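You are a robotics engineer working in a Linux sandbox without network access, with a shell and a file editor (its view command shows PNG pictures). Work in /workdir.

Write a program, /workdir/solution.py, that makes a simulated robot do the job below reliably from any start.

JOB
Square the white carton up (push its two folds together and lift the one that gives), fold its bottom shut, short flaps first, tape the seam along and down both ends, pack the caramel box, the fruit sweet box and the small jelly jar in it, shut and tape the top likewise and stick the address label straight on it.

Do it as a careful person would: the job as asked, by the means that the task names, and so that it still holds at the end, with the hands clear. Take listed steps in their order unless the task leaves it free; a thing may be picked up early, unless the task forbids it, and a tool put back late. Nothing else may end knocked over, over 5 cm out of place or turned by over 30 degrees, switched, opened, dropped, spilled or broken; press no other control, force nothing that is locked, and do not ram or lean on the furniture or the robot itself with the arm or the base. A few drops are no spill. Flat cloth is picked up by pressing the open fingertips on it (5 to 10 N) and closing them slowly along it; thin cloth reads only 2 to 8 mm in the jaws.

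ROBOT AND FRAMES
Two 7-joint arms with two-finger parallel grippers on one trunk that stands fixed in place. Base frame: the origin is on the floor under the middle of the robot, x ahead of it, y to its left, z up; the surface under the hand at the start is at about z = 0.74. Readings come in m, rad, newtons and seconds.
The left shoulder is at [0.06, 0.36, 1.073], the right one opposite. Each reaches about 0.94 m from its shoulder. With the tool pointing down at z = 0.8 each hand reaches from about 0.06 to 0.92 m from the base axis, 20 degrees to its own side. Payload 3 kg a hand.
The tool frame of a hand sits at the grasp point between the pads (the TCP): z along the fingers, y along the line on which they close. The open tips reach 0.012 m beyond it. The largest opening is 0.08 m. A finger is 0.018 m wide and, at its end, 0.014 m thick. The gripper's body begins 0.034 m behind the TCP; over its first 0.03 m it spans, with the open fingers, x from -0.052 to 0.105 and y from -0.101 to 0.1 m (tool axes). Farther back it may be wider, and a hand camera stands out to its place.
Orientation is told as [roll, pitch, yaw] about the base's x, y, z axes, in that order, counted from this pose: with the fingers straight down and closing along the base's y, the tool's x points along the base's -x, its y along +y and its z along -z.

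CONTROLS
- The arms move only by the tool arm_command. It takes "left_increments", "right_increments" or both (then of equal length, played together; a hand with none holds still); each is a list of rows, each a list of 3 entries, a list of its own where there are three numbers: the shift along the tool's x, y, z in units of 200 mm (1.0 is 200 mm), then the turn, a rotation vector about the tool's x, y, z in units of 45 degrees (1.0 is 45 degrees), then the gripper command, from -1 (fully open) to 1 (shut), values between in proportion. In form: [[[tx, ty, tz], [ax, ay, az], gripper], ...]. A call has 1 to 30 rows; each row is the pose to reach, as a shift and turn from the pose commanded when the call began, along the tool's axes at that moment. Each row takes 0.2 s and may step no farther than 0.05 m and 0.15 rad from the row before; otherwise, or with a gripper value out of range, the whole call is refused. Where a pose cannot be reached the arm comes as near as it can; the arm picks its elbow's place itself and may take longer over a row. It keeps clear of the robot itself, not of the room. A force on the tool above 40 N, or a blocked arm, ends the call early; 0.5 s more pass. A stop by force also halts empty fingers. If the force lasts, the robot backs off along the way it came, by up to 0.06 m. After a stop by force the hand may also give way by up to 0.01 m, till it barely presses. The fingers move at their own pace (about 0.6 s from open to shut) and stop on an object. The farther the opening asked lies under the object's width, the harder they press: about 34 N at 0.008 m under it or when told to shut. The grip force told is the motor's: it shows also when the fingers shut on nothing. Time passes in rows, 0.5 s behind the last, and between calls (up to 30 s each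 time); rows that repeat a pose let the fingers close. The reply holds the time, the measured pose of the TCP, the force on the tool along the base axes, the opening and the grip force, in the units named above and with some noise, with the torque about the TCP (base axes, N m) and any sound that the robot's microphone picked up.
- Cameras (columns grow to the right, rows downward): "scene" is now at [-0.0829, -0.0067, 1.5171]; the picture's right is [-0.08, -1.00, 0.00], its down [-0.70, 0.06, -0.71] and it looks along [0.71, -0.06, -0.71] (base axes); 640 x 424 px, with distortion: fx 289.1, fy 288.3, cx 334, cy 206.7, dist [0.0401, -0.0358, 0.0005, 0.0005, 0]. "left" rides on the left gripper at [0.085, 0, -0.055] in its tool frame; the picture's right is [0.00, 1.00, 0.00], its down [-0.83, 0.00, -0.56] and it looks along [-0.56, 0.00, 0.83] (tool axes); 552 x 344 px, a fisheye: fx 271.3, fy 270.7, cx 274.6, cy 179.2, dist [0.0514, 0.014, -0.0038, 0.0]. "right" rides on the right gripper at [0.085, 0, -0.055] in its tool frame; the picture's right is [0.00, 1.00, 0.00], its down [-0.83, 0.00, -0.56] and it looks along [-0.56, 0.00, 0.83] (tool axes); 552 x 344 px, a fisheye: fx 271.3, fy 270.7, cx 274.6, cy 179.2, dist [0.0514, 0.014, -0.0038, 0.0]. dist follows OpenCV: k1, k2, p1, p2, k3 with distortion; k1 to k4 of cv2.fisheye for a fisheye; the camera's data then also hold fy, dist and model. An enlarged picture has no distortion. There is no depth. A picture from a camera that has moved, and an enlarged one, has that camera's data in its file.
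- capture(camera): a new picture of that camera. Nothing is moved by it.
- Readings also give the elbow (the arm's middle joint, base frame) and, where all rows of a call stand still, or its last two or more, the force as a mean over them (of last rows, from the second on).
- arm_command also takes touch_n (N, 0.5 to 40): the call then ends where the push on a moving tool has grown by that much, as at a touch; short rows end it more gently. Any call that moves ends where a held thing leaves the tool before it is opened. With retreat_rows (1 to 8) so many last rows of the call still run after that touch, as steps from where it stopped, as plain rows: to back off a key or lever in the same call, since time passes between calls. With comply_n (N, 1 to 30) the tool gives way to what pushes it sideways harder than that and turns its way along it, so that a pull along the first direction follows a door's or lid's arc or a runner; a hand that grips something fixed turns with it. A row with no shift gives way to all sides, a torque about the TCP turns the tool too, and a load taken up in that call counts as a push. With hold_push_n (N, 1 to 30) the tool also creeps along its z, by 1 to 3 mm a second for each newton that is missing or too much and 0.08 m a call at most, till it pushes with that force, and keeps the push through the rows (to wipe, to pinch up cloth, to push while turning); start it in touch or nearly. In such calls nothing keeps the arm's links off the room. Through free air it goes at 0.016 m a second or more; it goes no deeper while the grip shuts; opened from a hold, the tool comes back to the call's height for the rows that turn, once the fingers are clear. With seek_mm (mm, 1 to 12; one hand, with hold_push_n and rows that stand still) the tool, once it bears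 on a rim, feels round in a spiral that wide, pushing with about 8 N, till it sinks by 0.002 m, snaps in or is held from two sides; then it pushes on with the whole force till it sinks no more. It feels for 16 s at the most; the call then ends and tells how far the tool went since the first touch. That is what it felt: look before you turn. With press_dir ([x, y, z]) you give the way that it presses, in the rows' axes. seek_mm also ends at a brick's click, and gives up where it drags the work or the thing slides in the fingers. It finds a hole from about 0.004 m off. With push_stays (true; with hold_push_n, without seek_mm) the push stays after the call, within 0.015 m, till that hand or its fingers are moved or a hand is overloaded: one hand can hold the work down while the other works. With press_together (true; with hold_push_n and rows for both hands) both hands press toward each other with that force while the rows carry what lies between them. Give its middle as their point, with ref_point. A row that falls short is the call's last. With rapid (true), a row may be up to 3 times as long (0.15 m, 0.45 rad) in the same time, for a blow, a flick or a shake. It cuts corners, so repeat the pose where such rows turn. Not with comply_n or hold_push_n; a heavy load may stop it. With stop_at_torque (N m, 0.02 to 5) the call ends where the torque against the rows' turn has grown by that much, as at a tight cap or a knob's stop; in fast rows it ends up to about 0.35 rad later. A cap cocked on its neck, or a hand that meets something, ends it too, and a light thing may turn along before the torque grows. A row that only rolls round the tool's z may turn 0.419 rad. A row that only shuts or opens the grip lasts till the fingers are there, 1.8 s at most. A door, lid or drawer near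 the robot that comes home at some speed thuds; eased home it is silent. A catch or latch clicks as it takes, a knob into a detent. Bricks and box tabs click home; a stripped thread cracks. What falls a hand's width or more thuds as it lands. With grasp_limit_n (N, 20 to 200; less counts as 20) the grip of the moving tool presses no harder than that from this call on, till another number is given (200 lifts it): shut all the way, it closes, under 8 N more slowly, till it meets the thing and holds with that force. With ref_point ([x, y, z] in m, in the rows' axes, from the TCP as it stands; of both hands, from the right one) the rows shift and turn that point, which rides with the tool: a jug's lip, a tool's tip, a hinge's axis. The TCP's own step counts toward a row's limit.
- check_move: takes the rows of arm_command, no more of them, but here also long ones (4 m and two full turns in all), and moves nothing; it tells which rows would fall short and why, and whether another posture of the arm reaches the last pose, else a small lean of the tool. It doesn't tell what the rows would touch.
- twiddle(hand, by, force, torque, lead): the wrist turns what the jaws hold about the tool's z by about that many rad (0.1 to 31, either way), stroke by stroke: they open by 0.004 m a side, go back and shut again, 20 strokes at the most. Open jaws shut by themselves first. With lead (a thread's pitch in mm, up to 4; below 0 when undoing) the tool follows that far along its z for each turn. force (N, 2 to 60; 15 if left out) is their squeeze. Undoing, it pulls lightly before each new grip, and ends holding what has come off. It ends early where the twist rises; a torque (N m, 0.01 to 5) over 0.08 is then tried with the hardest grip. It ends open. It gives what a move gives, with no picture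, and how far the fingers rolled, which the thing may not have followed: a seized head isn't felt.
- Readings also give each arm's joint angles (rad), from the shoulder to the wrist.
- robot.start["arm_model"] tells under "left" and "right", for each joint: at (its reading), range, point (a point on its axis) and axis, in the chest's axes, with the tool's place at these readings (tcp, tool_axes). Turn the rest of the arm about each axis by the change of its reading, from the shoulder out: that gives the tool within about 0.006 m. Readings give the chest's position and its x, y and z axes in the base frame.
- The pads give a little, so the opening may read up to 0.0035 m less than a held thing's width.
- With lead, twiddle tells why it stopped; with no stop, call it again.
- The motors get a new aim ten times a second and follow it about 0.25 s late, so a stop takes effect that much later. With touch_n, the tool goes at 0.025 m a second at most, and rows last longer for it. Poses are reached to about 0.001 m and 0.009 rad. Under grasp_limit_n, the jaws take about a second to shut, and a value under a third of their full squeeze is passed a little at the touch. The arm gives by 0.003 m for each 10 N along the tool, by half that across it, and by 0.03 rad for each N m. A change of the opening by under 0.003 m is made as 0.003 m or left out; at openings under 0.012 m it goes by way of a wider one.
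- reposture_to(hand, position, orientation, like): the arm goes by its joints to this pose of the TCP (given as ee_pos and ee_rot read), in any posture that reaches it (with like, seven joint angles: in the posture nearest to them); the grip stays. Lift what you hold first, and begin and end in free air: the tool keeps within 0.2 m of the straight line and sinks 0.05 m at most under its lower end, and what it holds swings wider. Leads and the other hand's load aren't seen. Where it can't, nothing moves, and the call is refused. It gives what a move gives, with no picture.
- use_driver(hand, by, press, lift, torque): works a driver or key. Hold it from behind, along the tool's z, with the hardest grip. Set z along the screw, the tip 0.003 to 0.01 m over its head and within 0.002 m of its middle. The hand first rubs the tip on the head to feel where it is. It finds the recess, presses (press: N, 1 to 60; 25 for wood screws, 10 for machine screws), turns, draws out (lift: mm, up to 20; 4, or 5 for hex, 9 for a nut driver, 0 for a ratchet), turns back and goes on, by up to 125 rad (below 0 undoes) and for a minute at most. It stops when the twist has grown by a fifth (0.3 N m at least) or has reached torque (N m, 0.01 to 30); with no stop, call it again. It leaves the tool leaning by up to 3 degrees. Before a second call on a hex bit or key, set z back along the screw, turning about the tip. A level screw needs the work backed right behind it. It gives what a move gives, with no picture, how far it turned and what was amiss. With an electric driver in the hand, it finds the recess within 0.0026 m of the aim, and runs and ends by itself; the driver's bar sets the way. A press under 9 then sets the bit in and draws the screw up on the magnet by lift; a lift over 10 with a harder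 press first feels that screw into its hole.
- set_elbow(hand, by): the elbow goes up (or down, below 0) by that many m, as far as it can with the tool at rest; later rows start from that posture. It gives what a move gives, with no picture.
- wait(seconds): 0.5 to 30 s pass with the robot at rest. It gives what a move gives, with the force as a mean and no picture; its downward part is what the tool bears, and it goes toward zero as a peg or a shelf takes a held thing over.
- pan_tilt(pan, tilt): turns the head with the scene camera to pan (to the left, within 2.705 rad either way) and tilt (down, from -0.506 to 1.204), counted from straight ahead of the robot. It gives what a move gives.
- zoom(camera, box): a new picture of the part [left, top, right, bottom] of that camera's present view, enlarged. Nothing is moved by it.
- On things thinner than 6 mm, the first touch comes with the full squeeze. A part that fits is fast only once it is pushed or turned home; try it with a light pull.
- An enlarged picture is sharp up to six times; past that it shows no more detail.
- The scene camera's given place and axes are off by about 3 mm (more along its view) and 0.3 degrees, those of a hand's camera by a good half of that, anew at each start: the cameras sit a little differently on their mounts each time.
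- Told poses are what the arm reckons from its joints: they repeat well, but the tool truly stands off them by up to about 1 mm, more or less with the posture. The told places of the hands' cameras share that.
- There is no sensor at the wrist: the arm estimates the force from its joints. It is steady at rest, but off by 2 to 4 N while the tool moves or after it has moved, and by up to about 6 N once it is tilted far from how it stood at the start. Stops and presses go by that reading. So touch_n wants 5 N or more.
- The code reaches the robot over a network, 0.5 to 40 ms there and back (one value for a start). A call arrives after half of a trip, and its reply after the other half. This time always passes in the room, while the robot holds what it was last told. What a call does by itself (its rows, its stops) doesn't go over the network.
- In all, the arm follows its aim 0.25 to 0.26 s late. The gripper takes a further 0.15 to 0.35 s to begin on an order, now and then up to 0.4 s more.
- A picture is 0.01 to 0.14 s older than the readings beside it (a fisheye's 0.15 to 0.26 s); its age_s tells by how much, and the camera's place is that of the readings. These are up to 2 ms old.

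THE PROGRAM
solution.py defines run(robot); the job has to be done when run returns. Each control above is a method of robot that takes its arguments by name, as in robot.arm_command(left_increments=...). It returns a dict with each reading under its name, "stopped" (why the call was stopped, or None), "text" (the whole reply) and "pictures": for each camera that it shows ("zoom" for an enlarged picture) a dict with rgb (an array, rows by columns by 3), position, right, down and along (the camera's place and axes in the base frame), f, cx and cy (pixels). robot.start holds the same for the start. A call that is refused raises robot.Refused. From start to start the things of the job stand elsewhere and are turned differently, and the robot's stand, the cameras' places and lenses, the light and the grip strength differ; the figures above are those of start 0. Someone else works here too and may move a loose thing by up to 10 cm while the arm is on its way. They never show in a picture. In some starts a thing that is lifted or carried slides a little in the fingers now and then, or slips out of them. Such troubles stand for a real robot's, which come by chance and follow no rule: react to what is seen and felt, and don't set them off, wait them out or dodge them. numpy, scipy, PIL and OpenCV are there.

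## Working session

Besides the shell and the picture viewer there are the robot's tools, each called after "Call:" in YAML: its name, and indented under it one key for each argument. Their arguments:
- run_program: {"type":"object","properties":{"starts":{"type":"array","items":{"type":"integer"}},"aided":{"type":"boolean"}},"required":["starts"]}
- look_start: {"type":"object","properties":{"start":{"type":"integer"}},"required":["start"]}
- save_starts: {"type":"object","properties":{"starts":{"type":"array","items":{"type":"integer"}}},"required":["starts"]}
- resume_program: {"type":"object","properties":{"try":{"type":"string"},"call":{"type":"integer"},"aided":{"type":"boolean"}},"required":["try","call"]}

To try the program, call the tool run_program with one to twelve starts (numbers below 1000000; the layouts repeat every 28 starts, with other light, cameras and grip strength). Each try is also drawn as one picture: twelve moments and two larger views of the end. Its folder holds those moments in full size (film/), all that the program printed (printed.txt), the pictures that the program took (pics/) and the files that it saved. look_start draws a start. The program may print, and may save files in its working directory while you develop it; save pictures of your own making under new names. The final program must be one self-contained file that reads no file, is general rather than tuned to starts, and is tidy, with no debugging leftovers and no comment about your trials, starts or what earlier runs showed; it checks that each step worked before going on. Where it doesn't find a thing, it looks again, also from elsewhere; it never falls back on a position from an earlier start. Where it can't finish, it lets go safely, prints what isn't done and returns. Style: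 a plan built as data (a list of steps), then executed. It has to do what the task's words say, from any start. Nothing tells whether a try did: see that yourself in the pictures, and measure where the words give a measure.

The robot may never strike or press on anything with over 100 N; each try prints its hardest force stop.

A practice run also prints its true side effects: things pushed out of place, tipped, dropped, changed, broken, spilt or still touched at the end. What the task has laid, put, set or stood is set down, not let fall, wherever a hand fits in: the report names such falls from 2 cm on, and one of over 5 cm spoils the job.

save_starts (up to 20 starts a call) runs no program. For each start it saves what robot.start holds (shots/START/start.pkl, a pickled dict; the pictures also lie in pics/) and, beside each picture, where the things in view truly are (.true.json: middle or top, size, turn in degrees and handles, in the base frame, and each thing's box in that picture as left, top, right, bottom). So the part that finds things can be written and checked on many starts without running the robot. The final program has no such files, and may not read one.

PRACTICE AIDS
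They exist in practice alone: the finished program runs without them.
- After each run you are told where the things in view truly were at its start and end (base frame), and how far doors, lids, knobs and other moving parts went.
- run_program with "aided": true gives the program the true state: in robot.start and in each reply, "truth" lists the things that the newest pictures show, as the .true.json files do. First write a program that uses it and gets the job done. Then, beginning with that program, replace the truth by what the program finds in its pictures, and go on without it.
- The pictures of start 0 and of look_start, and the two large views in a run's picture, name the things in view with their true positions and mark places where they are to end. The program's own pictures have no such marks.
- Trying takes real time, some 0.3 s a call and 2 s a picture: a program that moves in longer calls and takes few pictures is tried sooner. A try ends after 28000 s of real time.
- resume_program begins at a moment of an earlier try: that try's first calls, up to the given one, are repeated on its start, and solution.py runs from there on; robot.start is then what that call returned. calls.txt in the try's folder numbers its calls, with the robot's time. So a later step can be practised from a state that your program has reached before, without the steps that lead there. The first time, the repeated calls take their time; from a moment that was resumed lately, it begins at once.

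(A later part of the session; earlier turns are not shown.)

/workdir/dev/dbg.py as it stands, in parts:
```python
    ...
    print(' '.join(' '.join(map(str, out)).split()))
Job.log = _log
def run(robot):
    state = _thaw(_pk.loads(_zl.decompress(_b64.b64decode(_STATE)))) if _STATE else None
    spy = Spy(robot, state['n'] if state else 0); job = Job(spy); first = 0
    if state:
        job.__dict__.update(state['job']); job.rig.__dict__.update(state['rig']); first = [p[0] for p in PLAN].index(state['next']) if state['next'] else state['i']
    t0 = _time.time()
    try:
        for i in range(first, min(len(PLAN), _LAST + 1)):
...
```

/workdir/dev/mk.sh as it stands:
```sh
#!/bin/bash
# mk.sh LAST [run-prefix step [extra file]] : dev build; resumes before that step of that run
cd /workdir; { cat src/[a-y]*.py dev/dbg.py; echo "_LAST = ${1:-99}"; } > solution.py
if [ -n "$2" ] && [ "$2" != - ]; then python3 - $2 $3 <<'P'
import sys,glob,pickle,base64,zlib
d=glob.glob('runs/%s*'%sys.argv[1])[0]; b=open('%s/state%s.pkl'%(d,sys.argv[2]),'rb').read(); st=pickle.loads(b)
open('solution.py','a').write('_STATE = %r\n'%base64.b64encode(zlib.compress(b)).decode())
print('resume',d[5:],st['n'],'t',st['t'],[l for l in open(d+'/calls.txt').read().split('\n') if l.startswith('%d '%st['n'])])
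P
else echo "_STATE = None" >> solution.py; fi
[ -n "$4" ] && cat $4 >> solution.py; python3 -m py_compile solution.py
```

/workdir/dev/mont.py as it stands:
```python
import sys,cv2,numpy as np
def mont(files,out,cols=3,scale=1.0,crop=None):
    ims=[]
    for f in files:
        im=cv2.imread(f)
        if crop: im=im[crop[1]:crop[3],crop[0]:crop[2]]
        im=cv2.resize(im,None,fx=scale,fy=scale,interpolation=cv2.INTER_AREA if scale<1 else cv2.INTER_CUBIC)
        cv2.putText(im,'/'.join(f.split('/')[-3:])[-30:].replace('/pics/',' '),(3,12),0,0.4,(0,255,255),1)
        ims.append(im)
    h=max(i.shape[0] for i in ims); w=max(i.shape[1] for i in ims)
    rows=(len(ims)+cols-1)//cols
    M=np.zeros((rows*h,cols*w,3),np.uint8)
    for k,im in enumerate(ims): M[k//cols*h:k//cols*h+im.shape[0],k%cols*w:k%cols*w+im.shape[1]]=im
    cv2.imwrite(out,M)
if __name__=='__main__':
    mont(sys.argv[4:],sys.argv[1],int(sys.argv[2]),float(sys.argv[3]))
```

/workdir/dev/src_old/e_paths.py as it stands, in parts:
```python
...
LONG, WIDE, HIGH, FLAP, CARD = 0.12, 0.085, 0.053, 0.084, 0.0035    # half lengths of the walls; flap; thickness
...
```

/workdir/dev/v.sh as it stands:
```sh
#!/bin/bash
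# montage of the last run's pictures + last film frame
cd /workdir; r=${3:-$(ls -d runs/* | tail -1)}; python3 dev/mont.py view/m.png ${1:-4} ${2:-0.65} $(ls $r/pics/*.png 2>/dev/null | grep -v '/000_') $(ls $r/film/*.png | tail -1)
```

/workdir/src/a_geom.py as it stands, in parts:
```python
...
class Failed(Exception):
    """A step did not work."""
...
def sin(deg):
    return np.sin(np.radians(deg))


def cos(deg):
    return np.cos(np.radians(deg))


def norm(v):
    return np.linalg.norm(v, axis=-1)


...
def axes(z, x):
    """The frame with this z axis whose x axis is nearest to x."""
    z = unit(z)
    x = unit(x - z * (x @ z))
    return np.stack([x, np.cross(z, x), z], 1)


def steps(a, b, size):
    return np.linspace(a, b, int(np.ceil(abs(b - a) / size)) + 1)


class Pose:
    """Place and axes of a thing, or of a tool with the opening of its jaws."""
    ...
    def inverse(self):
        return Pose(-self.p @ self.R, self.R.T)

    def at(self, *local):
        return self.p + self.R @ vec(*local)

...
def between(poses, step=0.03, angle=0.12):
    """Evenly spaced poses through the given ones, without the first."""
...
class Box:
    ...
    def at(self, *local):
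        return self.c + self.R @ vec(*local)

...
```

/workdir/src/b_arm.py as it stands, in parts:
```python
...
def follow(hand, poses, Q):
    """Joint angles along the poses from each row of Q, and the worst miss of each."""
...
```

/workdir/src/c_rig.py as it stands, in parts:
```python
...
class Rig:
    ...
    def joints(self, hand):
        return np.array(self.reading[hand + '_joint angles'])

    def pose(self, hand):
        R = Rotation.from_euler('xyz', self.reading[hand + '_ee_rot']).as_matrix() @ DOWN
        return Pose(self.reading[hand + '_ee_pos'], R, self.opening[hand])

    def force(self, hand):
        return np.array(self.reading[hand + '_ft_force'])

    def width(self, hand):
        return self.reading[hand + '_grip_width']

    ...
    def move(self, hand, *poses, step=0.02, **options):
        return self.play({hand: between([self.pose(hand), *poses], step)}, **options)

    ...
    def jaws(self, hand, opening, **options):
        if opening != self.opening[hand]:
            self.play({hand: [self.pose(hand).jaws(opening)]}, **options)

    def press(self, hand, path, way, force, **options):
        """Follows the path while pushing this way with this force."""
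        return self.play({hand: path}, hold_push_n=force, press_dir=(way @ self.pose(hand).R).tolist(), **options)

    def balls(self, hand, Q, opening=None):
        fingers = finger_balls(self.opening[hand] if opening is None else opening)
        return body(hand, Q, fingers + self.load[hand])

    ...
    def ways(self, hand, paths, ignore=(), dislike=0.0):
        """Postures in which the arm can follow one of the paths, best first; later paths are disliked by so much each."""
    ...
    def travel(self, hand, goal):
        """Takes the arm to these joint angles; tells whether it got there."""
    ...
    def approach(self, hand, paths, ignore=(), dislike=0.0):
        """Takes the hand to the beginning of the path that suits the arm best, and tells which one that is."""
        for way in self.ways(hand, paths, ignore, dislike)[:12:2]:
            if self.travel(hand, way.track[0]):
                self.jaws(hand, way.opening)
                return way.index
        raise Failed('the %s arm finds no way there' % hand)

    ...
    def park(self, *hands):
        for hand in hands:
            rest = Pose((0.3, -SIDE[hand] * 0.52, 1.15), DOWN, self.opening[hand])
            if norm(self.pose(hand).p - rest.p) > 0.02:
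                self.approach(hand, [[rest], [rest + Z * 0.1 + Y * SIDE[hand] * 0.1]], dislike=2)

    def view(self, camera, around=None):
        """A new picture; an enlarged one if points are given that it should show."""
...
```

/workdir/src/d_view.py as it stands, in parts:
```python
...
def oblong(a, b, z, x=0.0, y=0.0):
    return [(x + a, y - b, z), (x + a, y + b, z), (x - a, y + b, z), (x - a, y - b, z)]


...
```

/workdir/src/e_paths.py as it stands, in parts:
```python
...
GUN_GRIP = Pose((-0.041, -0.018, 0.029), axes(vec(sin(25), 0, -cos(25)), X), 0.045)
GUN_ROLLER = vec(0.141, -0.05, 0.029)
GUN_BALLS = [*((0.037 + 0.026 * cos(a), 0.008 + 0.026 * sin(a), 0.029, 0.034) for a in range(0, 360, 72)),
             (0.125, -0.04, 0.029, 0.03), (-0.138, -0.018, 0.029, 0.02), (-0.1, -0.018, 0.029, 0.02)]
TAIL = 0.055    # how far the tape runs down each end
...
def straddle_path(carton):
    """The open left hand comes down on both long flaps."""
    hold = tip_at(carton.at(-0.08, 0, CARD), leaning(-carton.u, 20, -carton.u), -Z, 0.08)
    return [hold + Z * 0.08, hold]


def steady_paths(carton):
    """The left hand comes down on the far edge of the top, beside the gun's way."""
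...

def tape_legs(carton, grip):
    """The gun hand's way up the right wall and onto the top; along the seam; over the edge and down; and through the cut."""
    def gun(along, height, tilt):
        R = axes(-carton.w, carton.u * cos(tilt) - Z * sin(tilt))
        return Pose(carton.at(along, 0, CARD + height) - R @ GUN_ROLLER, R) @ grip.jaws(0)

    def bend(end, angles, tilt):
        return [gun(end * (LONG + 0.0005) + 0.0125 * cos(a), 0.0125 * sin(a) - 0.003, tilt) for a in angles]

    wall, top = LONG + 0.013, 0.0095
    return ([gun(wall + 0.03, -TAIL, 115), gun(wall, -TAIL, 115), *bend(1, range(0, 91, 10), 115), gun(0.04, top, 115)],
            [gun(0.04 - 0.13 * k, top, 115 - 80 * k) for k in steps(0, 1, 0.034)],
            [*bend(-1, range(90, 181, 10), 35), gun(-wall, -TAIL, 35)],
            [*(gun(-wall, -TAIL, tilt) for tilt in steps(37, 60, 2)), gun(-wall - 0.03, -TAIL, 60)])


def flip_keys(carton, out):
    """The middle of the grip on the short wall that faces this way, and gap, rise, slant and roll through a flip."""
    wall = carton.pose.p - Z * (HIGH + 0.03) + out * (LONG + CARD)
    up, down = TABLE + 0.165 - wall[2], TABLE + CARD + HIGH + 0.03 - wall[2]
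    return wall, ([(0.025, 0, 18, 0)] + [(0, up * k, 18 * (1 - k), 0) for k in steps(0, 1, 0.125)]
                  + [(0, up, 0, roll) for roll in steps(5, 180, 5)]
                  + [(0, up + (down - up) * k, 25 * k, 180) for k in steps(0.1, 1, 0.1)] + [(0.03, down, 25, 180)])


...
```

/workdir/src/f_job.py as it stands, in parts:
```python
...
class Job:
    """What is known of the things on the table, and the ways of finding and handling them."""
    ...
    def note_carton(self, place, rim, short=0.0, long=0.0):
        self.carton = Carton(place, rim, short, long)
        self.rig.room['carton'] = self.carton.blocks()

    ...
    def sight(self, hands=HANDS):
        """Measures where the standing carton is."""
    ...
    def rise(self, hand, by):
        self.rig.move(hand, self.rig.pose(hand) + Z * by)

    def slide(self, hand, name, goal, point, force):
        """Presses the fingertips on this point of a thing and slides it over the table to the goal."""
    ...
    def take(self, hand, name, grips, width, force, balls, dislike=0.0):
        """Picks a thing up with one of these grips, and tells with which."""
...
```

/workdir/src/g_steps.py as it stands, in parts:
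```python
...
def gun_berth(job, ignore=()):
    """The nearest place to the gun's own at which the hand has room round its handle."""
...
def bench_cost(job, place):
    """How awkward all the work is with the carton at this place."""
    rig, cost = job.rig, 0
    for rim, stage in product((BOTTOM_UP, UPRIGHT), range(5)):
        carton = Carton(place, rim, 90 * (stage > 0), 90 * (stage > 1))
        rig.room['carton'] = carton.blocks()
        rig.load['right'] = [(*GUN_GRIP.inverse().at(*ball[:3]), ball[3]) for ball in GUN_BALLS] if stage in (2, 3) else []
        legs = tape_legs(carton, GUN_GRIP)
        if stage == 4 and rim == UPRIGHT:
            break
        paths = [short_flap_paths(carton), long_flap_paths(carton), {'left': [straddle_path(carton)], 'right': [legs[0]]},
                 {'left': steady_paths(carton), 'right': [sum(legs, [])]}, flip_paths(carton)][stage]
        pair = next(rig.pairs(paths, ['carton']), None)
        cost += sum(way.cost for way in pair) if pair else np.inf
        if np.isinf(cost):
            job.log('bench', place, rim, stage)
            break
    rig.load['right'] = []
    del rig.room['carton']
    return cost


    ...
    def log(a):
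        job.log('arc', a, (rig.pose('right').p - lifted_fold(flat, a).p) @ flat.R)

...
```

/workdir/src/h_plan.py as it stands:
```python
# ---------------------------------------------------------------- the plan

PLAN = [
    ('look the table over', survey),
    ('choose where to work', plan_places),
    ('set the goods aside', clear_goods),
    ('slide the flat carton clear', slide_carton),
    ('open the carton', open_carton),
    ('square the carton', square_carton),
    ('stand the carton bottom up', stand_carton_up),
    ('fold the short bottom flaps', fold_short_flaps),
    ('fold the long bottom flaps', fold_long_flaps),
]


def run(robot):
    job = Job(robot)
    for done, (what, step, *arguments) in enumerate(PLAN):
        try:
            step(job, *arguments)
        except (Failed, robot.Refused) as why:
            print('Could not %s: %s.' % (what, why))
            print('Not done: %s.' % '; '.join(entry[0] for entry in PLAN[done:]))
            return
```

Call:
resume_program:
  try: "041_start0"
  call: 67
  aided: true

```text
start 0: the program ran to its end; ended at 341 s after 94 calls; force stops 0; side effects: none; picture: runs/043_start0/film.png
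truly, at the start (base frame, m): white carton middle [0.647, 0.03, 0.742], turned -77.0 degrees; caramel box middle [0.574, 0.294, 0.757], turned -132.0 degrees; white carton inside top [0.601, 0.019, 0.828], turned -77.0 degrees; fruit sweet box middle [0.681, 0.316, 0.755], turned -108.0 degrees; small jelly jar middle [0.833, 0.338, 0.769], turned -159.0 degrees; address label middle [0.706, -0.485, 0.815], turned -97.0 degrees; white carton back bottom flap middle [0.59, -0.157, 0.752], turned to 0.0 degrees (shut 90.0, open 0.0); white carton back wall middle [0.684, -0.136, 0.752], turned to 178.0 degrees (shut 90.0, open 0.0); red tape gun middle [0.697, -0.328, 0.769], turned 4.0 degrees; white carton back top flap middle [0.778, -0.115, 0.752], turned to 0.0 degrees (shut 90.0, open 0.0); white carton front bottom flap middle [0.553, 0.009, 0.742], turned to 0.0 degrees (shut 90.0, open 0.0); white carton left bottom flap middle [0.549, 0.044, 0.749], turned to 0.0 degrees (shut 90.0, open 0.0); white carton left wall middle [0.639, 0.064, 0.749], turned to 2.0 degrees (shut 90.0, open 0.0); white carton front top flap middle [0.741, 0.051, 0.742], turned to 0.0 degrees (shut 90.0, open 0.0); white carton left top flap middle [0.729, 0.084, 0.749], turned to 0.0 degrees (shut 90.0, open 0.0); label feeder middle [0.732, -0.488, 0.777], turned -97.0 degrees
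truly, at the end (base frame, m): white carton middle [0.519, 0.0, 0.879], turned -52.0 degrees; caramel box middle [0.586, 0.481, 0.757], turned -180.0 degrees; white carton inside top [0.587, 0.054, 0.926], turned -52.0 degrees; fruit sweet box middle [0.733, 0.558, 0.755], turned -134.0 degrees; small jelly jar middle [0.785, 0.434, 0.769], turned -159.0 degrees; address label middle [0.706, -0.485, 0.815], turned -97.0 degrees; white carton back bottom flap middle [0.634, 0.087, 0.963], turned to 43.9 degrees (shut 90.0, open 0.0); white carton front bottom flap middle [0.542, 0.019, 0.963], turned to 43.7 degrees (shut 90.0, open 0.0); white carton back wall middle [0.658, 0.105, 0.879], turned to 91.3 degrees (shut 90.0, open 0.0); white carton right bottom flap middle [0.638, -0.009, 0.93], turned to 88.0 degrees (shut 90.0, open 0.0); white carton left bottom flap middle [0.539, 0.114, 0.927], turned to 91.1 degrees (shut 90.0, open 0.0); white carton left wall middle [0.513, 0.149, 0.879], turned to 88.7 degrees (shut 90.0, open 0.0); white carton right wall middle [0.664, -0.043, 0.879], turned to 88.7 degrees (shut 90.0, open 0.0); white carton back top flap middle [0.658, 0.105, 0.783], turned to 0.1 degrees (shut 90.0, open 0.0); white carton front top flap middle [0.52, 0.001, 0.783], turned to 1.6 degrees (shut 90.0, open 0.0); white carton left top flap middle [0.513, 0.149, 0.787], turned to 0.0 degrees (shut 90.0, open 0.0)
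truly, parts that move: white carton back bottom flap turns from 90 (shut) to 0 (open) degrees: 0 at the start, -2.7 to 85.5 on the way, 43.9 at the end; white carton back wall turns from 90 (shut) to 0 (open) degrees: 178 at the start, 45 to 178 on the way, 91.3 at the end; white carton back top flap turns from 90 (shut) to 0 (open) degrees: 0 at the start, -0.4 to 0.6 on the way, 0.1 at the end; white carton front bottom flap turns from 90 (shut) to 0 (open) degrees: 0 at the start, 0 to 85.6 on the way, 43.7 at the end; white carton left bottom flap turns from 90 (shut) to 0 (open) degrees: 0 at the start, 0 to 169.8 on the way, 91.1 at the end; white carton left wall turns from 90 (shut) to 0 (open) degrees: 2 at the start, 2 to 135 on the way, 88.7 at the end; white carton front top flap turns from 90 (shut) to 0 (open) degrees: 0 at the start, 0 to 2 on the way, 1.6 at the end; white carton left top flap turns from 90 (shut) to 0 (open) degrees: 0 at the start, 0 to 0 on the way, 0 at the end
0.659 0.086 0.749] yaw=-75.2 tilt=0.0
#84 arc 7 [-0.0087 -0. 0.0004] F [-5. 16. -0.] [ 6. -14. -0.] th=7.0 c=[0.659 0.087 0.754] yaw=-75.1 tilt=0.1
#85 arc 18 [-0.0089 0. 0.0007] F [-5. 16. -1.] [ 8. -14. 1.] th=18.2 c=[0.658 0.09 0.77 ] yaw=-75.1 tilt=0.1
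#86 arc 45 [-0.0045 -0.0002 0.0011] F [-4. 9. -1.] [ 5. -7. 2.] th=45.5 c=[0.654 0.106 0.805] yaw=-74.8 tilt=0.1
#88 arc 75 [-0.0022 -0. 0.0012] F [-2. 6. -3.] [ 4. -4. 3.] th=76.8 c=[0.645 0.141 0.829] yaw=-74.7 tilt=1.8
#89 arc 84 [0.0028 0.0008 0.0014] F [-4. 11. -2.] [ 4. -6. 8.] th=86.0 c=[0.643 0.149 0.832] yaw=-75.0 tilt=1.5
#90 arc 84 [0.0002 0.0008 0.0016] F [-1. -0. -3.] [ 4. -2. 10.] th=85.3 c=[0.642 0.15 0.829] yaw=-74.9 tilt=0.1
#91 arc 114 [-0.002 -0.0012 -0.0007] F [-1. -0. -3.] [3. 0. 2.] th=116.7 c=[0.63 0.193 0.819] yaw=-75.0 tilt=0.0
#92 arc 134 [ 0.0011 -0.0006 -0.0005] F [-1. -0. -3.] [ 2. -2. 5.] th=135.0 c=[0.624 0.219 0.804] yaw=-74.9 tilt=0.1
#94 arc 88 [-0.0001 0. 0.0088] F [-1. 0. -3.] [ 3. -0. 1.] th=82.8 c=[0.642 0.153 0.828] yaw=-74.6 tilt=0.1
== 5 square the carton #95 t=209 real 79
#103 tube [0.635 0.162] [-74.7 83.2] 0.65 ERR -4,-2/-0.0 th=81.2 c=[0.643 0.151 0.828] yaw=-74.6 tilt=0.1
#108 on F [-2. -0. -1.] [0. 0. 3.] th=81.1 c=[0.643 0.151 0.827] yaw=-74.7 tilt=0.1
#109 114 F [-2. -0. -1.] [ 2. -0. 4.] th=112.2 c=[0.631 0.194 0.822] yaw=-74.7 tilt=0.1
#110 134 F [-2. -0. -1.] [ 2. -3. 3.] th=135.0 c=[0.625 0.212 0.803] yaw=-74.5 tilt=0.1
#118 tube [0.637 0.152] [-74.7 87. ] 0.67 ERR -4,-2/-0.1 th=86.7 c=[0.642 0.15 0.828] yaw=-74.6 tilt=0.1
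== 6 stand the carton bottom up #118 t=254 real 122
#127 pinch left 0.0034 F [-3. 2. -3.] [-0. 1. 0.] th=86.7 c=[0.642 0.149 0.828] yaw=-74.6 tilt=0.1
#129 carried 0.0034 F [-0. -0. -1.] [ 2. -1. -0.] bb=-3 th=86.4 c=[0.591 0.056 0.902] yaw=-51.7 tilt=3.0
#131 down F [ 1. -1. -2.] [ 2. -1. -0.] th=84.7 c=[0.588 0.056 0.879] yaw=-52.1 tilt=0.0
== 7 fold the short bottom flaps #133 t=285 real 156
#139 sight [0.587 0.056] [-52.5 -5.8 -0.8 -0.9 1.1 -1.2] 0.89 ERR -0,-0/-0.3 th=84.7 c=[0.587 0.056 0.879] yaw=-52.1 tilt=0.0
#146 folded F [5. 1. 1.] [-4. 2. 0.] lb=170 rb=162 th=89.3 c=[0.589 0.054 0.879] yaw=-51.7 tilt=0.0
== 8 fold the long bottom flaps #148 t=316 real 184
#152 sight [0.588 0.054] [-52.1 -1.5 -2.3 1.3 2.6 1. ] 0.77 ERR -1,-1/-0.5 lb=91 rb=86 th=88.8 c=[0.589 0.056 0.879] yaw=-51.5 tilt=0.0
#159 folded F [-2. 3. 6.] [ 1. -2. 6.] bb=86 fb=86 lb=91 rb=90 ft=2 th=88.9 c=[0.588 0.053 0.879] yaw=-51.7 tilt=0.0
END #161 real 209
```

```bash
cd /workdir; head -8 runs/043_start0/printed.txt; dev/v.sh 5 0.5
```

```text
== 4 open the carton #68 t=143 real 0
  find flat carton [  0.639   0.146 -74.991] 0.00 0.47 ERR -4,1/-0.2
#79 arc 2.4 [-0.0007 -0.0001 0.001 ] F [-1. 2. -2.] [ 1. 2. -1.] th=2.0 c=[0.661 0.079 0.747] yaw=-75.0 tilt=0.0
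#80 arc 2.4 [-0.0066 0.0004 0.0007] F [-4. 12. -1.] [ 6. -12. -2.] th=2.0 c=[0.66 0.084 0.747] yaw=-75.0 tilt=0.0
#81 arc 2.4 [-0.0077 0.0009 0.0015] F [-4. 14. -0.] [ 7. -15. -3.] th=2.0 c=[0.659 0.086 0.747] yaw=-75.1 tilt=0.0
#82 arc 2.4 [-0.008 0.0004 0.0012] F [-4. 15. -0.] [ 8. -16. -2.] th=2.0 c=[0.659 0.086 0.747] yaw=-75.0 tilt=0.0
#83 arc 4 [-0.0088 0.0006 -0. ] F [-5. 16. -0.] [ 7. -15. -2.] th=3.8 c=[0.659 0.086 0.749] yaw=-75.2 tilt=0.0
#84 arc 7 [-0.0087 -0. 0.0004] F [-5. 16. -0.] [ 6. -14. -0.] th=7.0 c=[0.659 0.087 0.754] yaw=-75.1 tilt=0.1
```

View /workdir/view/m.png

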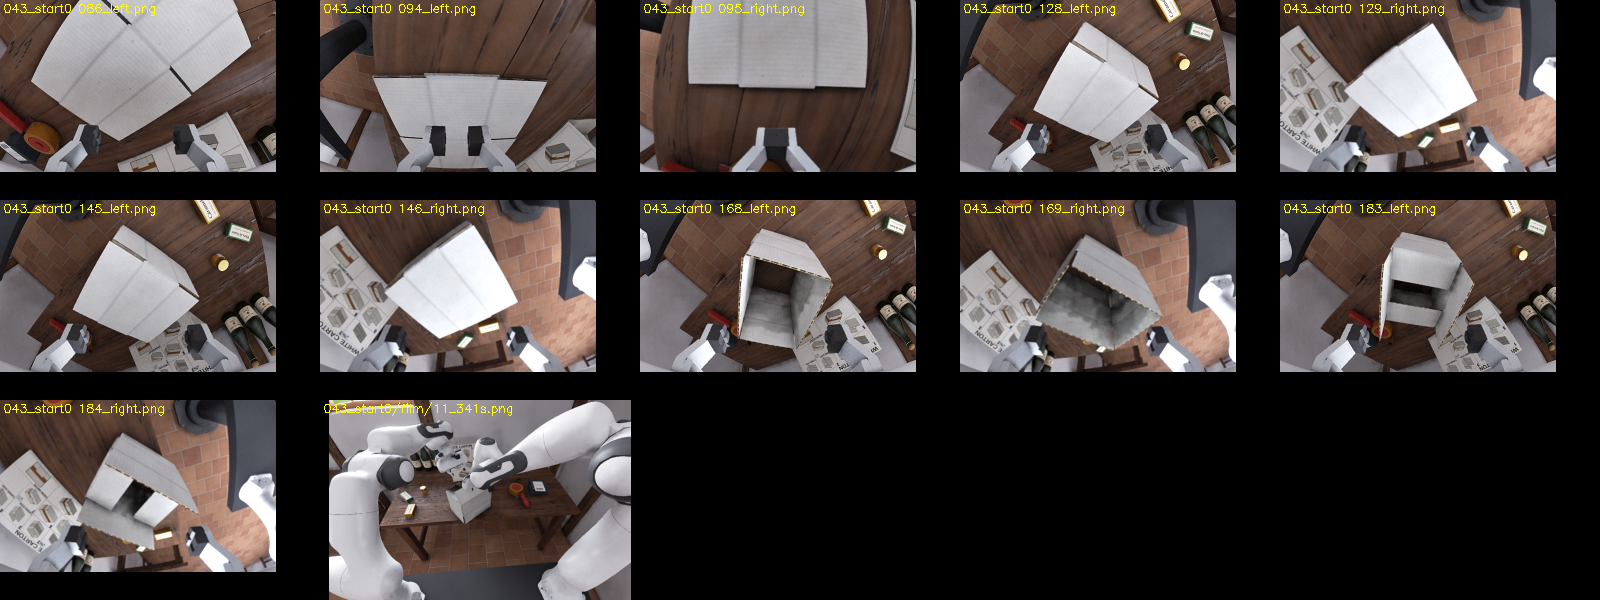

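```bash
cd /workdir; ls runs | tail -16; cat dev/g0.py; for r in 036; do echo "--- $r"; awk '/^def run/,0' runs/${r}_*/solution.py | tail -50; cat runs/${r}_*/printed.txt | cut -c1-200 | tail -40; done
```

```text
031_start20
032_start20
033_start20
034_start20
035_start20
036_start20
037_start20
038_start20
039_start20
040_start0
040_start1
040_start2
040_start3
041_start0
042_start0
043_start0
GRIP = vec(-0.041, -0.018, 0); ROLLER = vec(0.141, -0.05, 0); PHI = 25
GT = axes(vec(sin(PHI), 0, -cos(PHI)), X)
ROL = GT.T @ (ROLLER - GRIP)
def gun_load(): return [(*(GT.T @ (vec(x, y, 0) - GRIP)), r) for x, y, r in ((0.037, 0.008, 0.06), (0.13, -0.04, 0.03), (-0.14, -0.018, 0.02), (-0.1, -0.018, 0.02))]
class G:
    def __init__(s, rig, c, u, top):
        s.rig = rig; s.u = u; s.w = np.cross(Z, u); s.o = vec(c[0], c[1], top); s.C = np.stack([u, s.w, Z], 1)
    def at(s, a, b, h): return s.o + s.C @ vec(a, b, h)
    def gun(s, a, h, g):
        R = axes(-s.w, s.u * cos(g) - Z * sin(g))
        return Pose(s.at(a, 0, h) + R @ (GRIP - ROLLER), R @ GT, 0)
    def hold(s, a, h=0, lean=20): return Pose(s.at(a, 0, 0.015 + h), axes(-Z * cos(lean) + s.u * sin(lean), -s.u), 0.08)
    def say(s, tag):
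        rig = s.rig; say(rig, tag, s.C); T = truth(rig.reading); t = rig.pose('right')
        out = ['   roller', (s.C.T @ (t.p + t.R @ ROL - s.o)).round(4), 'tq', (s.C.T @ rig.reading['right_torque']).round(2), rig.width('right')]
        if 'red tape gun' in T: g = T['red tape gun']; out += ['gun off', (GT @ t.R.T @ (g['centre'] - t.p) + GRIP).round(3), (GT @ t.R.T @ (g['handles'][0] - t.p) + GRIP - vec(-0.0935, -0.018, 0)).round(3)]
        out += [v for k, v in T.items() if 'tape' in k and 'gun' not in k]
        print(*out)
def scene20(robot):
    robot = Spy(robot); rig = Rig(robot)
    c = vec(0.6005, -0.088, 0.879); u = turn(Z, -55.5) @ X; g = G(rig, c, u, c[2] + 0.0565)
    rig.room['carton'] = Box(c - Z * 0.04, g.C, (0.125, 0.09, 0.1))
    rig.room['leaflet'] = Box((1.05, -0.15, 0.87), np.eye(3), (0.14, 0.25, 0.14))
    rig.room['feeder'] = Box((0.502, -0.596, 0.777), np.eye(3), (0.07, 0.07, 0.04))
    return robot, rig, g
def stroke(rig, g, K, step=0.005):
    for k in K:
        t, m = follow('right', between([rig.pose('right'), g.gun(*k)]), rig.joints('right')[None]); c = rig.clearance('right', t[0], ['carton']).min()
        if c < -0.008 or m[0] > 0.002: print('clear', c, m); raise SystemExit
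        rig.move('right', g.gun(*k), step=step); g.say('along %s' % (k,)); print(rig.joints('right'))
--- 036
def run(robot):
    robot, rig, g = scene20(robot)
    rig.load['right'] = gun_load(); rig.opening['right'] = 0
    stroke(rig, g, [(-0.06, 0.0095, 100), (-0.125, 0.009, 100)])
    zoomat(rig, 'left', g.at(-0.12, 0, -0.02), 0.06)
    for k in [(-0.145, 0.008, 100), (-0.155, -0.01, 100), (-0.155, -0.03, 100)]:
        stroke(rig, g, [k], 0.003)
        zoomat(rig, 'left', g.at(-0.12, 0, -0.02), 0.06)
    stroke(rig, g, [(-0.17, 0.03, 100)], 0.003)
    zoomat(rig, 'left', g.at(-0.12, 0, -0.02), 0.06)
    print(rig.joints('left'))
    K = [(-0.1, 0.04, 55), (-0.1, 0.0105, 55), (-0.12, 0.0105, 50), (-0.132, 0.008, 45), (-0.137, -0.003, 40), (-0.137, -0.05, 30)]
    rig.approach('right', [g.gun(*k) for k in K], ['carton'])
    stroke(rig, g, K[:4], 0.003)
    zoomat(rig, 'left', g.at(-0.12, 0, -0.02), 0.06)
    stroke(rig, g, K[4:], 0.003)
    zoomat(rig, 'left', g.at(-0.12, 0, -0.02), 0.06)
along (-0.06, 0.0095, 100) t515 FL [0.3 0.4 0.6] FR [ 0.5 -0.9  5.1] bb=90 fb=90 lb=93 rb=92 th=89.7 c=[ 0.6   -0.088  0.879] yaw=-55.4 v=[ 0.  0. -1.] 
   roller [-0.0603  0.0004  0.0098] tq [-0.26  0.15  0.12] 0.0222 gun off [ 0.002 -0.001  0.   ] [ 0.001  0.001 -0.   ]
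[-0.113 -0.077  0.625  2.197  2.246  0.222 -2.094]
along (-0.125, 0.009, 100) t518 FL [ 0.2 -0.   0.2] FR [-0.9 -1.6  4.4] bb=90 fb=90 lb=93 rb=92 th=89.7 c=[ 0.593 -0.078  0.889] yaw=-55.4 v=[ 0.05 -0.07 -1.  ] 
   roller [-0.1273  0.0009  0.0084] tq [ 0.28  0.29 -0.08] 0.0224 gun off [ 0.002 -0.003  0.   ] [0.001 0.002 0.   ]
[-0.087 -0.072  0.712  2.164  2.505  0.141 -2.295]
along (-0.145, 0.008, 100) t520 FL [-0.8 -0.4 -0.6] FR [-0.1 -2.1 -3.9] bb=90 fb=90 lb=93 rb=92 th=89.7 c=[ 0.604 -0.093  0.879] yaw=-55.4 v=[-0.  0. -1.] 
   roller [-0.1398 -0.0012  0.0049] tq [ 0.02 -0.36  0.01] 0.022 gun off [ 0.001 -0.001  0.   ] [0.001 0.    0.   ]
[-0.122 -0.063  0.768  2.133  2.702  0.091 -2.503]
along (-0.155, -0.01, 100) t522 FL [-0.8 -0.4 -0.7] FR [-0.6 -0.8 -3.7] bb=90 fb=90 lb=93 rb=92 th=89.7 c=[ 0.604 -0.093  0.879] yaw=-55.4 v=[-0.  0. -1.] 
   roller [-0.1541  0.0008 -0.0103] tq [-0.17 -0.37 -0.08] 0.022 gun off [ 0.002 -0.002  0.   ] [0.002 0.    0.   ]
[-0.141 -0.037  0.791  2.147  2.813  0.129 -2.616]
clear 0.09865164571588614 [0.00214373]
```

```bash
cd /workdir; for r in 031 032 033 034 035; do echo "--- $r"; awk '/^def run/,0' runs/${r}_*/solution.py | tail -14 | cut -c1-220; cat runs/${r}_*/printed.txt | grep -v "^\[" | cut -c1-110 | tail -8; done; python3 dev/mont.py view/m.png 4 0.6 $(ls runs/036*/pics/*zoom*.png) $(ls runs/036*/film/*.png | tail -1)
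```

```text
--- 031
def run(robot):
    robot, rig, g = scene20(robot)
    rig.load['right'] = gun_load(); rig.opening['right'] = 0
    rig.move('right', g.gun(0.143, -0.05, 140), step=0.005); g.say('near')
    for a in (0.138, 0.136, 0.134, 0.132):
        rig.move('right', g.gun(a, -0.05, 140), step=0.002); g.say('in %.3f' % a)
    for h in (-0.04, -0.02, -0.006):
        rig.move('right', g.gun(0.132, h, 140), step=0.003); g.say('up %.3f' % h)
    rig.play({'right': [g.gun(0.1205 + 0.0125 * cos(a), -0.003 + 0.0125 * sin(a), 140 - 25 * a / 90) for a in range(0, 91, 5)]}); g.say('corner')
    zoomat(rig, 'scene', g.at(0.1, 0, 0), 0.08)
    for a in (0.1, 0.05):
        rig.move('right', g.gun(a, 0.0095, 115), step=0.004); g.say('along %.3f' % a)
    zoomat(rig, 'scene', g.at(0.1, 0, 0), 0.08); robot.capture(camera='left')
    print(list(robot.T))
up -0.006 t463 FL [-6.6 -1.2 18.3] FR [ 1.8 -0.5 -4. ] bb=90 fb=90 lb=93 rb=92 bt=2 th=89.6 c=[ 0.601 -0.088  
   roller [ 0.1313 -0.0008 -0.0045] tq [ 0.09 -0.98 -0.24] 0.0231 gun off [-0.001  0.002 -0.001] [ 0.001 -0.00
corner t467 FL [-6.1 -0.9 18. ] FR [-1.8 -1.  -3.2] bb=90 fb=90 lb=93 rb=93 bt=2 th=89.7 c=[ 0.601 -0.088  0.8
   roller [ 0.1171 -0.0002  0.0112] tq [-0.08 -0.41 -0.33] 0.022 gun off [ 0.002 -0.001 -0.   ] [ 0.002 -0.   
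along 0.100 t469 FL [-6.1 -1.1 17.9] FR [-0.3 -0.9 -0.1] bb=90 fb=90 lb=93 rb=93 bt=2 th=89.7 c=[ 0.601 -0.088
   roller [0.0989 0.     0.0113] tq [-0.15  0.09 -0.23] 0.022 gun off [ 0.001 -0.001 -0.001] [ 0.002 -0.001  0
along 0.050 t472 FL [-5.5 -0.8 17.5] FR [ 0.1 -1.3  3.4] bb=90 fb=90 lb=93 rb=93 bt=2 th=89.7 c=[ 0.601 -0.088
   roller [0.0484 0.0002 0.01  ] tq [-0.21  0.18 -0.07] 0.022 gun off [ 0.002 -0.001 -0.   ] [0.001 0.    0.  
--- 032
    rig.load['right'] = gun_load(); rig.opening['right'] = 0
    rig.move('left', g.hold(-0.075, 0.05), step=0.005); g.say('left up')
    rig.move('right', g.gun(0.05, 0.02, 115), step=0.002); g.say('gun up')
    rig.reading = robot.wait(seconds=15); g.say('wait')
    zoomat(rig, 'scene', g.at(0.08, 0, 0), 0.08)
    rig.move('right', g.gun(0.05, 0.0105, 115), step=0.002); g.say('gun down')
    side = Pose(g.at(-0.03, 0.068, 0.015), axes(-Z * cos(25) - g.w * sin(25), g.w), 0.08)
    rig.approach('left', [side + Z * 0.03, side], ['carton']); print(rig.joints('left'))
    K = [(-0.03, 0.0105, 90), (-0.12, 0.0105, 50)]
    for k in K:
        t, m = follow('right', between([rig.pose('right'), g.gun(*k)]), rig.joints('right')[None]); c = rig.clearance('right', t[0], ['carton']).min(); print('clear', c)
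        if c < -0.008: return
        rig.move('right', g.gun(*k), step=0.005); g.say('along %s' % (k,)); print(rig.joints('right'))
    zoomat(rig, 'scene', g.at(0, 0, 0), 0.12); robot.capture(camera='left')
wait t493 FL [-1.5 -0.7  0.3] FR [-0.4 -0.3 -3. ] bb=90 fb=90 lb=93 rb=93 th=89.7 c=[ 0.6   -0.088  0.879] yaw
   roller [0.0533 0.0014 0.0165] tq [-0.17 -0.38 -0.01] 0.022 gun off [ 0.001 -0.001  0.   ] [ 0.001 -0.    -0
gun down t494 FL [-1.4 -0.   0.7] FR [-0.4 -1.3 -1.6] bb=90 fb=90 lb=93 rb=93 th=89.7 c=[ 0.6   -0.088  0.879]
   roller [ 0.0496 -0.0007  0.0113] tq [-0.42 -0.22 -0.07] 0.022 gun off [ 0.002 -0.001 -0.001] [ 0.002 -0.   
clear -0.005170788951430685
along (-0.03, 0.0105, 90) t508 FL [-0.1 -1.6  2.2] FR [ 0.3 -1.4  4.2] bb=90 fb=90 lb=93 rb=92 th=89.7 c=[ 0.6
   roller [-0.0293  0.0001  0.0109] tq [-0.08 -0.17 -0.06] 0.0222 gun off [ 0.001 -0.002 -0.001] [ 0.002  0.00
clear -0.10000399853090343
--- 033
    rig.approach('left', [look])
    K = [(-0.115, 0.0105, 55), (-0.125, 0.0105, 50)]
    for k in K:
        t, m = follow('right', between([rig.pose('right'), g.gun(*k)]), rig.joints('right')[None]); c = rig.clearance('right', t[0], ['carton']).min(); print('clear', c, m)
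        if c < -0.008: return
        rig.move('right', g.gun(*k), step=0.005); g.say('along %s' % (k,)); print(rig.joints('right'))
    zoomat(rig, 'left', g.at(-0.125, 0, -0.02), 0.07)
    K = [(-0.133, 0.008, 45), (-0.137, 0.0, 38), (-0.137, -0.02, 30), (-0.137, -0.05, 30)]
    for k in K:
        t, m = follow('right', between([rig.pose('right'), g.gun(*k)]), rig.joints('right')[None]); c = rig.clearance('right', t[0], ['carton']).min(); print('clear', c, m)
        if c < -0.008: return
        rig.move('right', g.gun(*k), step=0.004); g.say('along %s' % (k,)); print(rig.joints('right'))
    zoomat(rig, 'left', g.at(-0.125, 0, -0.03), 0.07)
    zoomat(rig, 'scene', g.at(-0.125, 0, -0.03), 0.1)
clear -0.0884177827010508 [0.00006779]
--- 034
def run(robot):
    robot, rig, g = scene20(robot)
    rig.load['right'] = gun_load(); rig.opening['right'] = 0
    stroke(rig, g, [(-0.07, 0.0095, 115), (-0.118, 0.0095, 120)])
    zoomat(rig, 'scene', g.at(-0.125, 0, -0.0), 0.07)
    stroke(rig, g, [(-0.18, 0.012, 120)], 0.004)
    zoomat(rig, 'scene', g.at(-0.15, 0, -0.0), 0.07); zoomat(rig, 'left', g.at(-0.15, 0, -0.0), 0.07)
    stroke(rig, g, [(-0.18, 0.012, 140), (-0.18, 0.012, 155)], 0.004)
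    zoomat(rig, 'scene', g.at(-0.15, 0, -0.0), 0.07); zoomat(rig, 'left', g.at(-0.15, 0, -0.0), 0.07)
    stroke(rig, g, [(-0.19, 0.012, 165), (-0.21, 0.03, 150)], 0.004)
    zoomat(rig, 'scene', g.at(-0.15, 0, -0.0), 0.07); zoomat(rig, 'left', g.at(-0.15, 0, -0.0), 0.07)
  STOP stopped in row 9 (right hand): the force on the tool passed its limit at 44 N (the readings are from af
along (-0.18, 0.012, 155) t528 FL [-0.6 -1.   0.8] FR [-1.   0.7  0.9] bb=90 fb=90 lb=93 rb=92 th=89.7 c=[ 0.6
   roller [-0.175   0.0022  0.0223] tq [ 0.04 -0.26  0.07] 0.0251 gun off [-0.013 -0.008  0.   ] [-0.014  0.01
  STOP stopped in row 7 (right hand): the force on the tool passed its limit at 60 N (the readings are from af
along (-0.19, 0.012, 165) t530 FL [-0.  -1.3 -2. ] FR [-0.6 -2.1 -1.2] bb=90 fb=90 lb=93 rb=93 bt=2 th=89.7 c=
   roller [-0.178   0.0015  0.0259] tq [-0.12 -0.65 -0.05] 0.026 gun off [-0.014 -0.013  0.   ] [-0.014  0.023
along (-0.21, 0.03, 150) t532 FL [ 0.3 -1.5 -0.9] FR [-0.3 -0.2 -3.1] bb=90 fb=90 lb=93 rb=93 th=89.7 c=[ 0.6 
   roller [-0.2096  0.0015  0.0315] tq [-0.2  -0.53  0.09] 0.026 gun off [-0.014 -0.012  0.   ] [-0.014  0.023
--- 035
def run(robot):
    robot, rig, g = scene20(robot)
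    rig.load['right'] = gun_load(); rig.opening['right'] = 0
    stroke(rig, g, [(-0.03, 0.02, 90)], 0.003)
    K = [[(-0.09, 0.0105, 60)], [(-0.09, 0.0105, 60), (-0.12, 0.0105, 50), (-0.132, 0.008, 45), (-0.137, -0.003, 40), (-0.137, -0.05, 30)]]
    L = [[g.gun(*k) for k in l] for l in K]
    rig.swivel('right', L[0], ['carton'], L[1:]); g.say('swivelled'); print(rig.joints('right'))
    stroke(rig, g, [(-0.03, 0.0105, 90)] + K[0] + [(-0.09, 0.02, 60)], 0.004)
    rig.swivel('right', L[1], ['carton']); g.say('swivelled'); print(rig.joints('right'))
    stroke(rig, g, K[1][:3], 0.003)
    zoomat(rig, 'left', g.at(-0.12, 0, -0.02), 0.06)
    stroke(rig, g, K[1][3:], 0.003)
    zoomat(rig, 'left', g.at(-0.12, 0, -0.02), 0.06)
  File "solution.py", line 494, in run
    rig.swivel('right', L[0], ['carton'], L[1:]); g.say('swivelled'); print(rig.joints('right'))
    ~~~~~~~~~~^^^^^^^^^^^^^^^^^^^^^^^^^^^^^^^^^^
  File "solution.py", line 402, in swivel
    raise Failed('the %s arm cannot go on from here' % hand)
<run_path>.Failed: the right arm cannot go on from here
```

View /workdir/view/m.png

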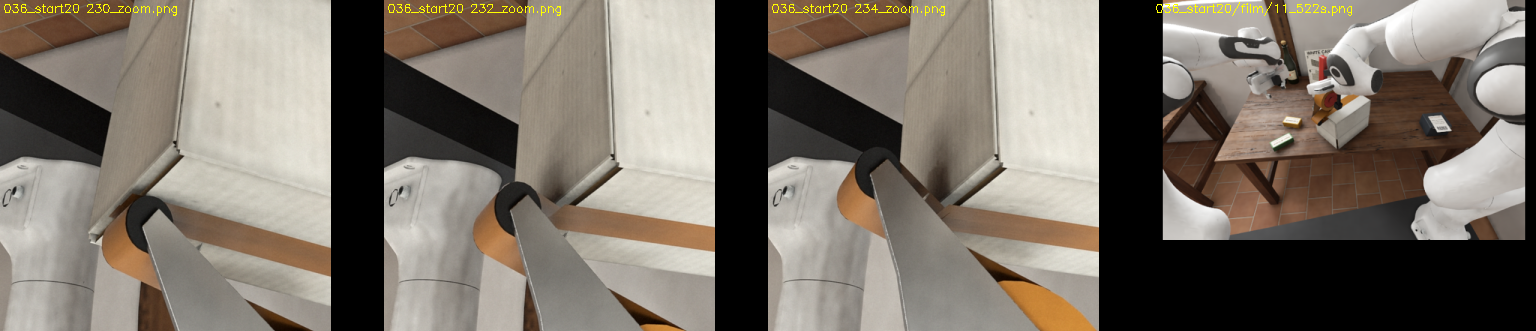

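```bash
cd /workdir
python3 - <<'P'
s=open('src/e_paths.py').read()
a=s.index('def tape_legs'); b=s.index('def flip_keys')
s=s[:a]+'''def tape_legs(carton, grip):
    """The gun hand's way from the right wall over the seam to the left wall, in legs, each with the way in which it presses."""
    def gun(along, height, tilt):
        R = axes(-carton.w, carton.u * cos(tilt) - Z * sin(tilt))
        return Pose(carton.at(along, 0, CARD + height) - R @ GUN_ROLLER, R) @ grip.jaws(0)

    def bend(end, angles, tilt):
        return [gun(end * (LONG + 0.0005) + 0.0125 * cos(a), 0.0125 * sin(a) - 0.003, tilt) for a in angles]

    wall, top, u = LONG + 0.013, 0.0095, carton.u
    return [([gun(wall + 0.03, -TAIL, 115), gun(wall + 0.003, -TAIL, 115)], None),
            ([gun(wall, -TAIL, 115), gun(wall, -0.006, 115)], -u),
            (bend(1, range(0, 91, 10), 115), None),
            ([gun(LONG, top, 115), gun(0.04, top, 115)], -Z),
            ([*(gun(0.04 - 0.13 * k, top, 115 - 80 * k) for k in steps(0, 1, 0.034)), gun(0.004 - LONG, top, 35)], -Z),
            (bend(-1, range(90, 181, 10), 35), None),
            ([gun(-wall, -0.003, 35), gun(-wall, -TAIL, 35)], u),
            ([gun(-wall, -TAIL, tilt) for tilt in steps(35, 60, 2)], u),
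            ([gun(-wall - 0.035, -TAIL, 60)], None)]


'''+s[b:]
open('src/e_paths.py','w').write(s)
s=open('src/g_steps.py').read()
s=s.replace("legs = tape_legs(carton, GUN_GRIP)\n","legs = [path for path, _ in tape_legs(carton, GUN_GRIP)]\n").replace("'right': [legs[0]]}","'right': [sum(legs[:4], [])]}")
s=s.rstrip('\n')+'''


def take_gun(job):
    berth = gun_berth(job)
    job.log('berth', berth - job.places['tape gun'])
    job.rig.park('left')
    if norm((berth - job.places['tape gun'])[:2]) > 0.012:
        job.slide('right', 'tape gun', berth, (0.037, 0.008, 0.054), 10)
    job.take('right', 'tape gun', [GUN_GRIP], 0.022, 200, GUN_BALLS)


def hold_down(job, path, force):
    rig = job.rig
    rig.move('left', path[-1] + Z * 0.004, step=0.004, touch_n=force)
    rig.press('left', [rig.pose('left')] * 5, -Z, force, push_stays=True)


def tape_seam(job):
    rig = job.rig
    job.sight(['left'])
    carton, grip = job.carton, job.held['right'][1]
    legs = [path for path, _ in tape_legs(carton, grip)]
    rig.park('left')
    rig.approach('right', [sum(legs, [])], ['carton'])
    rig.approach('left', [straddle_path(carton)], ['carton'])
    hold_down(job, straddle_path(carton), 18)
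    job.note_carton(carton.place, carton.rim, 92, 90)
    weight = rig.force('right')
    job.log('held', job.gunlog())
    for leg in range(len(legs)):
        path, way = tape_legs(carton, grip)[leg]
        if way is None:
            rig.move('right', *path, step=0.004)
        else:
            rig.press('right', [rig.pose('right')] * 4, way, max(1, 7 - weight @ way))
            sunk = way * ((rig.pose('right').p - path[0].p) @ way)
            job.log('sunk', sunk @ way, job.gunlog())
            rig.press('right', between([rig.pose('right'), *(pose + sunk for pose in path)], 0.005), way, max(1, 7 - weight @ way))
        job.log('leg', leg, job.gunlog())
        if leg == 3:
            grip = grip + grip.R @ (rig.pose('right').R.T @ Z * (rig.pose('right').p - path[-1].p)[2])
            job.rise('left', 0.05)
            ahead = follow('right', between([rig.pose('right'), *sum(legs[4:], [])]), rig.joints('right')[None])[0][0]
            middles, radii = rig.balls('right', ahead[::4])
            paths = steady_paths(carton)
            for way in rig.ways('left', paths, ['carton']):
                mine, sizes = rig.balls('left', way.track[-1:], way.opening)
                if (norm(middles[:, :, None] - mine[0]) - radii[:, None] - sizes).min() > 0.008 and rig.travel('left', way.track[0]):
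                    break
            else:
                raise Failed('the left hand finds no hold')
            hold_down(job, paths[way.index], 20)
            job.log('steady', way.index)
        if leg in (3, 4, 6, 7, 8):
            rig.view('scene')
            rig.view('scene', [carton.at(*p) for p in oblong(0.2, 0.15, 0)])
        if leg in (4, 6, 7, 8):
            rig.view('left')
    job.rise('left', 0.05)


'''
open('src/g_steps.py','w').write(s)
s=open('src/h_plan.py').read()
s=s.replace("""fold_long_flaps),
]""","""fold_long_flaps),
    ('take the tape gun', take_gun),
    ('tape the bottom', tape_seam),
]""")
open('src/h_plan.py','w').write(s)
s=open('dev/dbg.py').read()
s=s.replace("Job.log = _log\n","""Job.log = _log
def _gunlog(job):
    rig = job.rig; g = rig.pose('right') @ GUN_GRIP.inverse(); T = rig.robot.now
    out = 'rol %s w=%.1f' % ((1000 * (job.carton.pose.inverse().at(*g.at(*GUN_ROLLER)) - Z * CARD)).round(0), 1000 * rig.width('right'))
    if 'red tape gun' in T: out += ' off %s' % (1000 * (g.inverse().at(*T['red tape gun']['centre']) - Z * 0.029)).round(0)
    return out
Job.gunlog = _gunlog
""")
open('dev/dbg.py','w').write(s)
P
dev/mk.sh 10 043 9
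```

```text
resume 043_start0 161 t 340.6 ['161 340.6 s arm_command']
```

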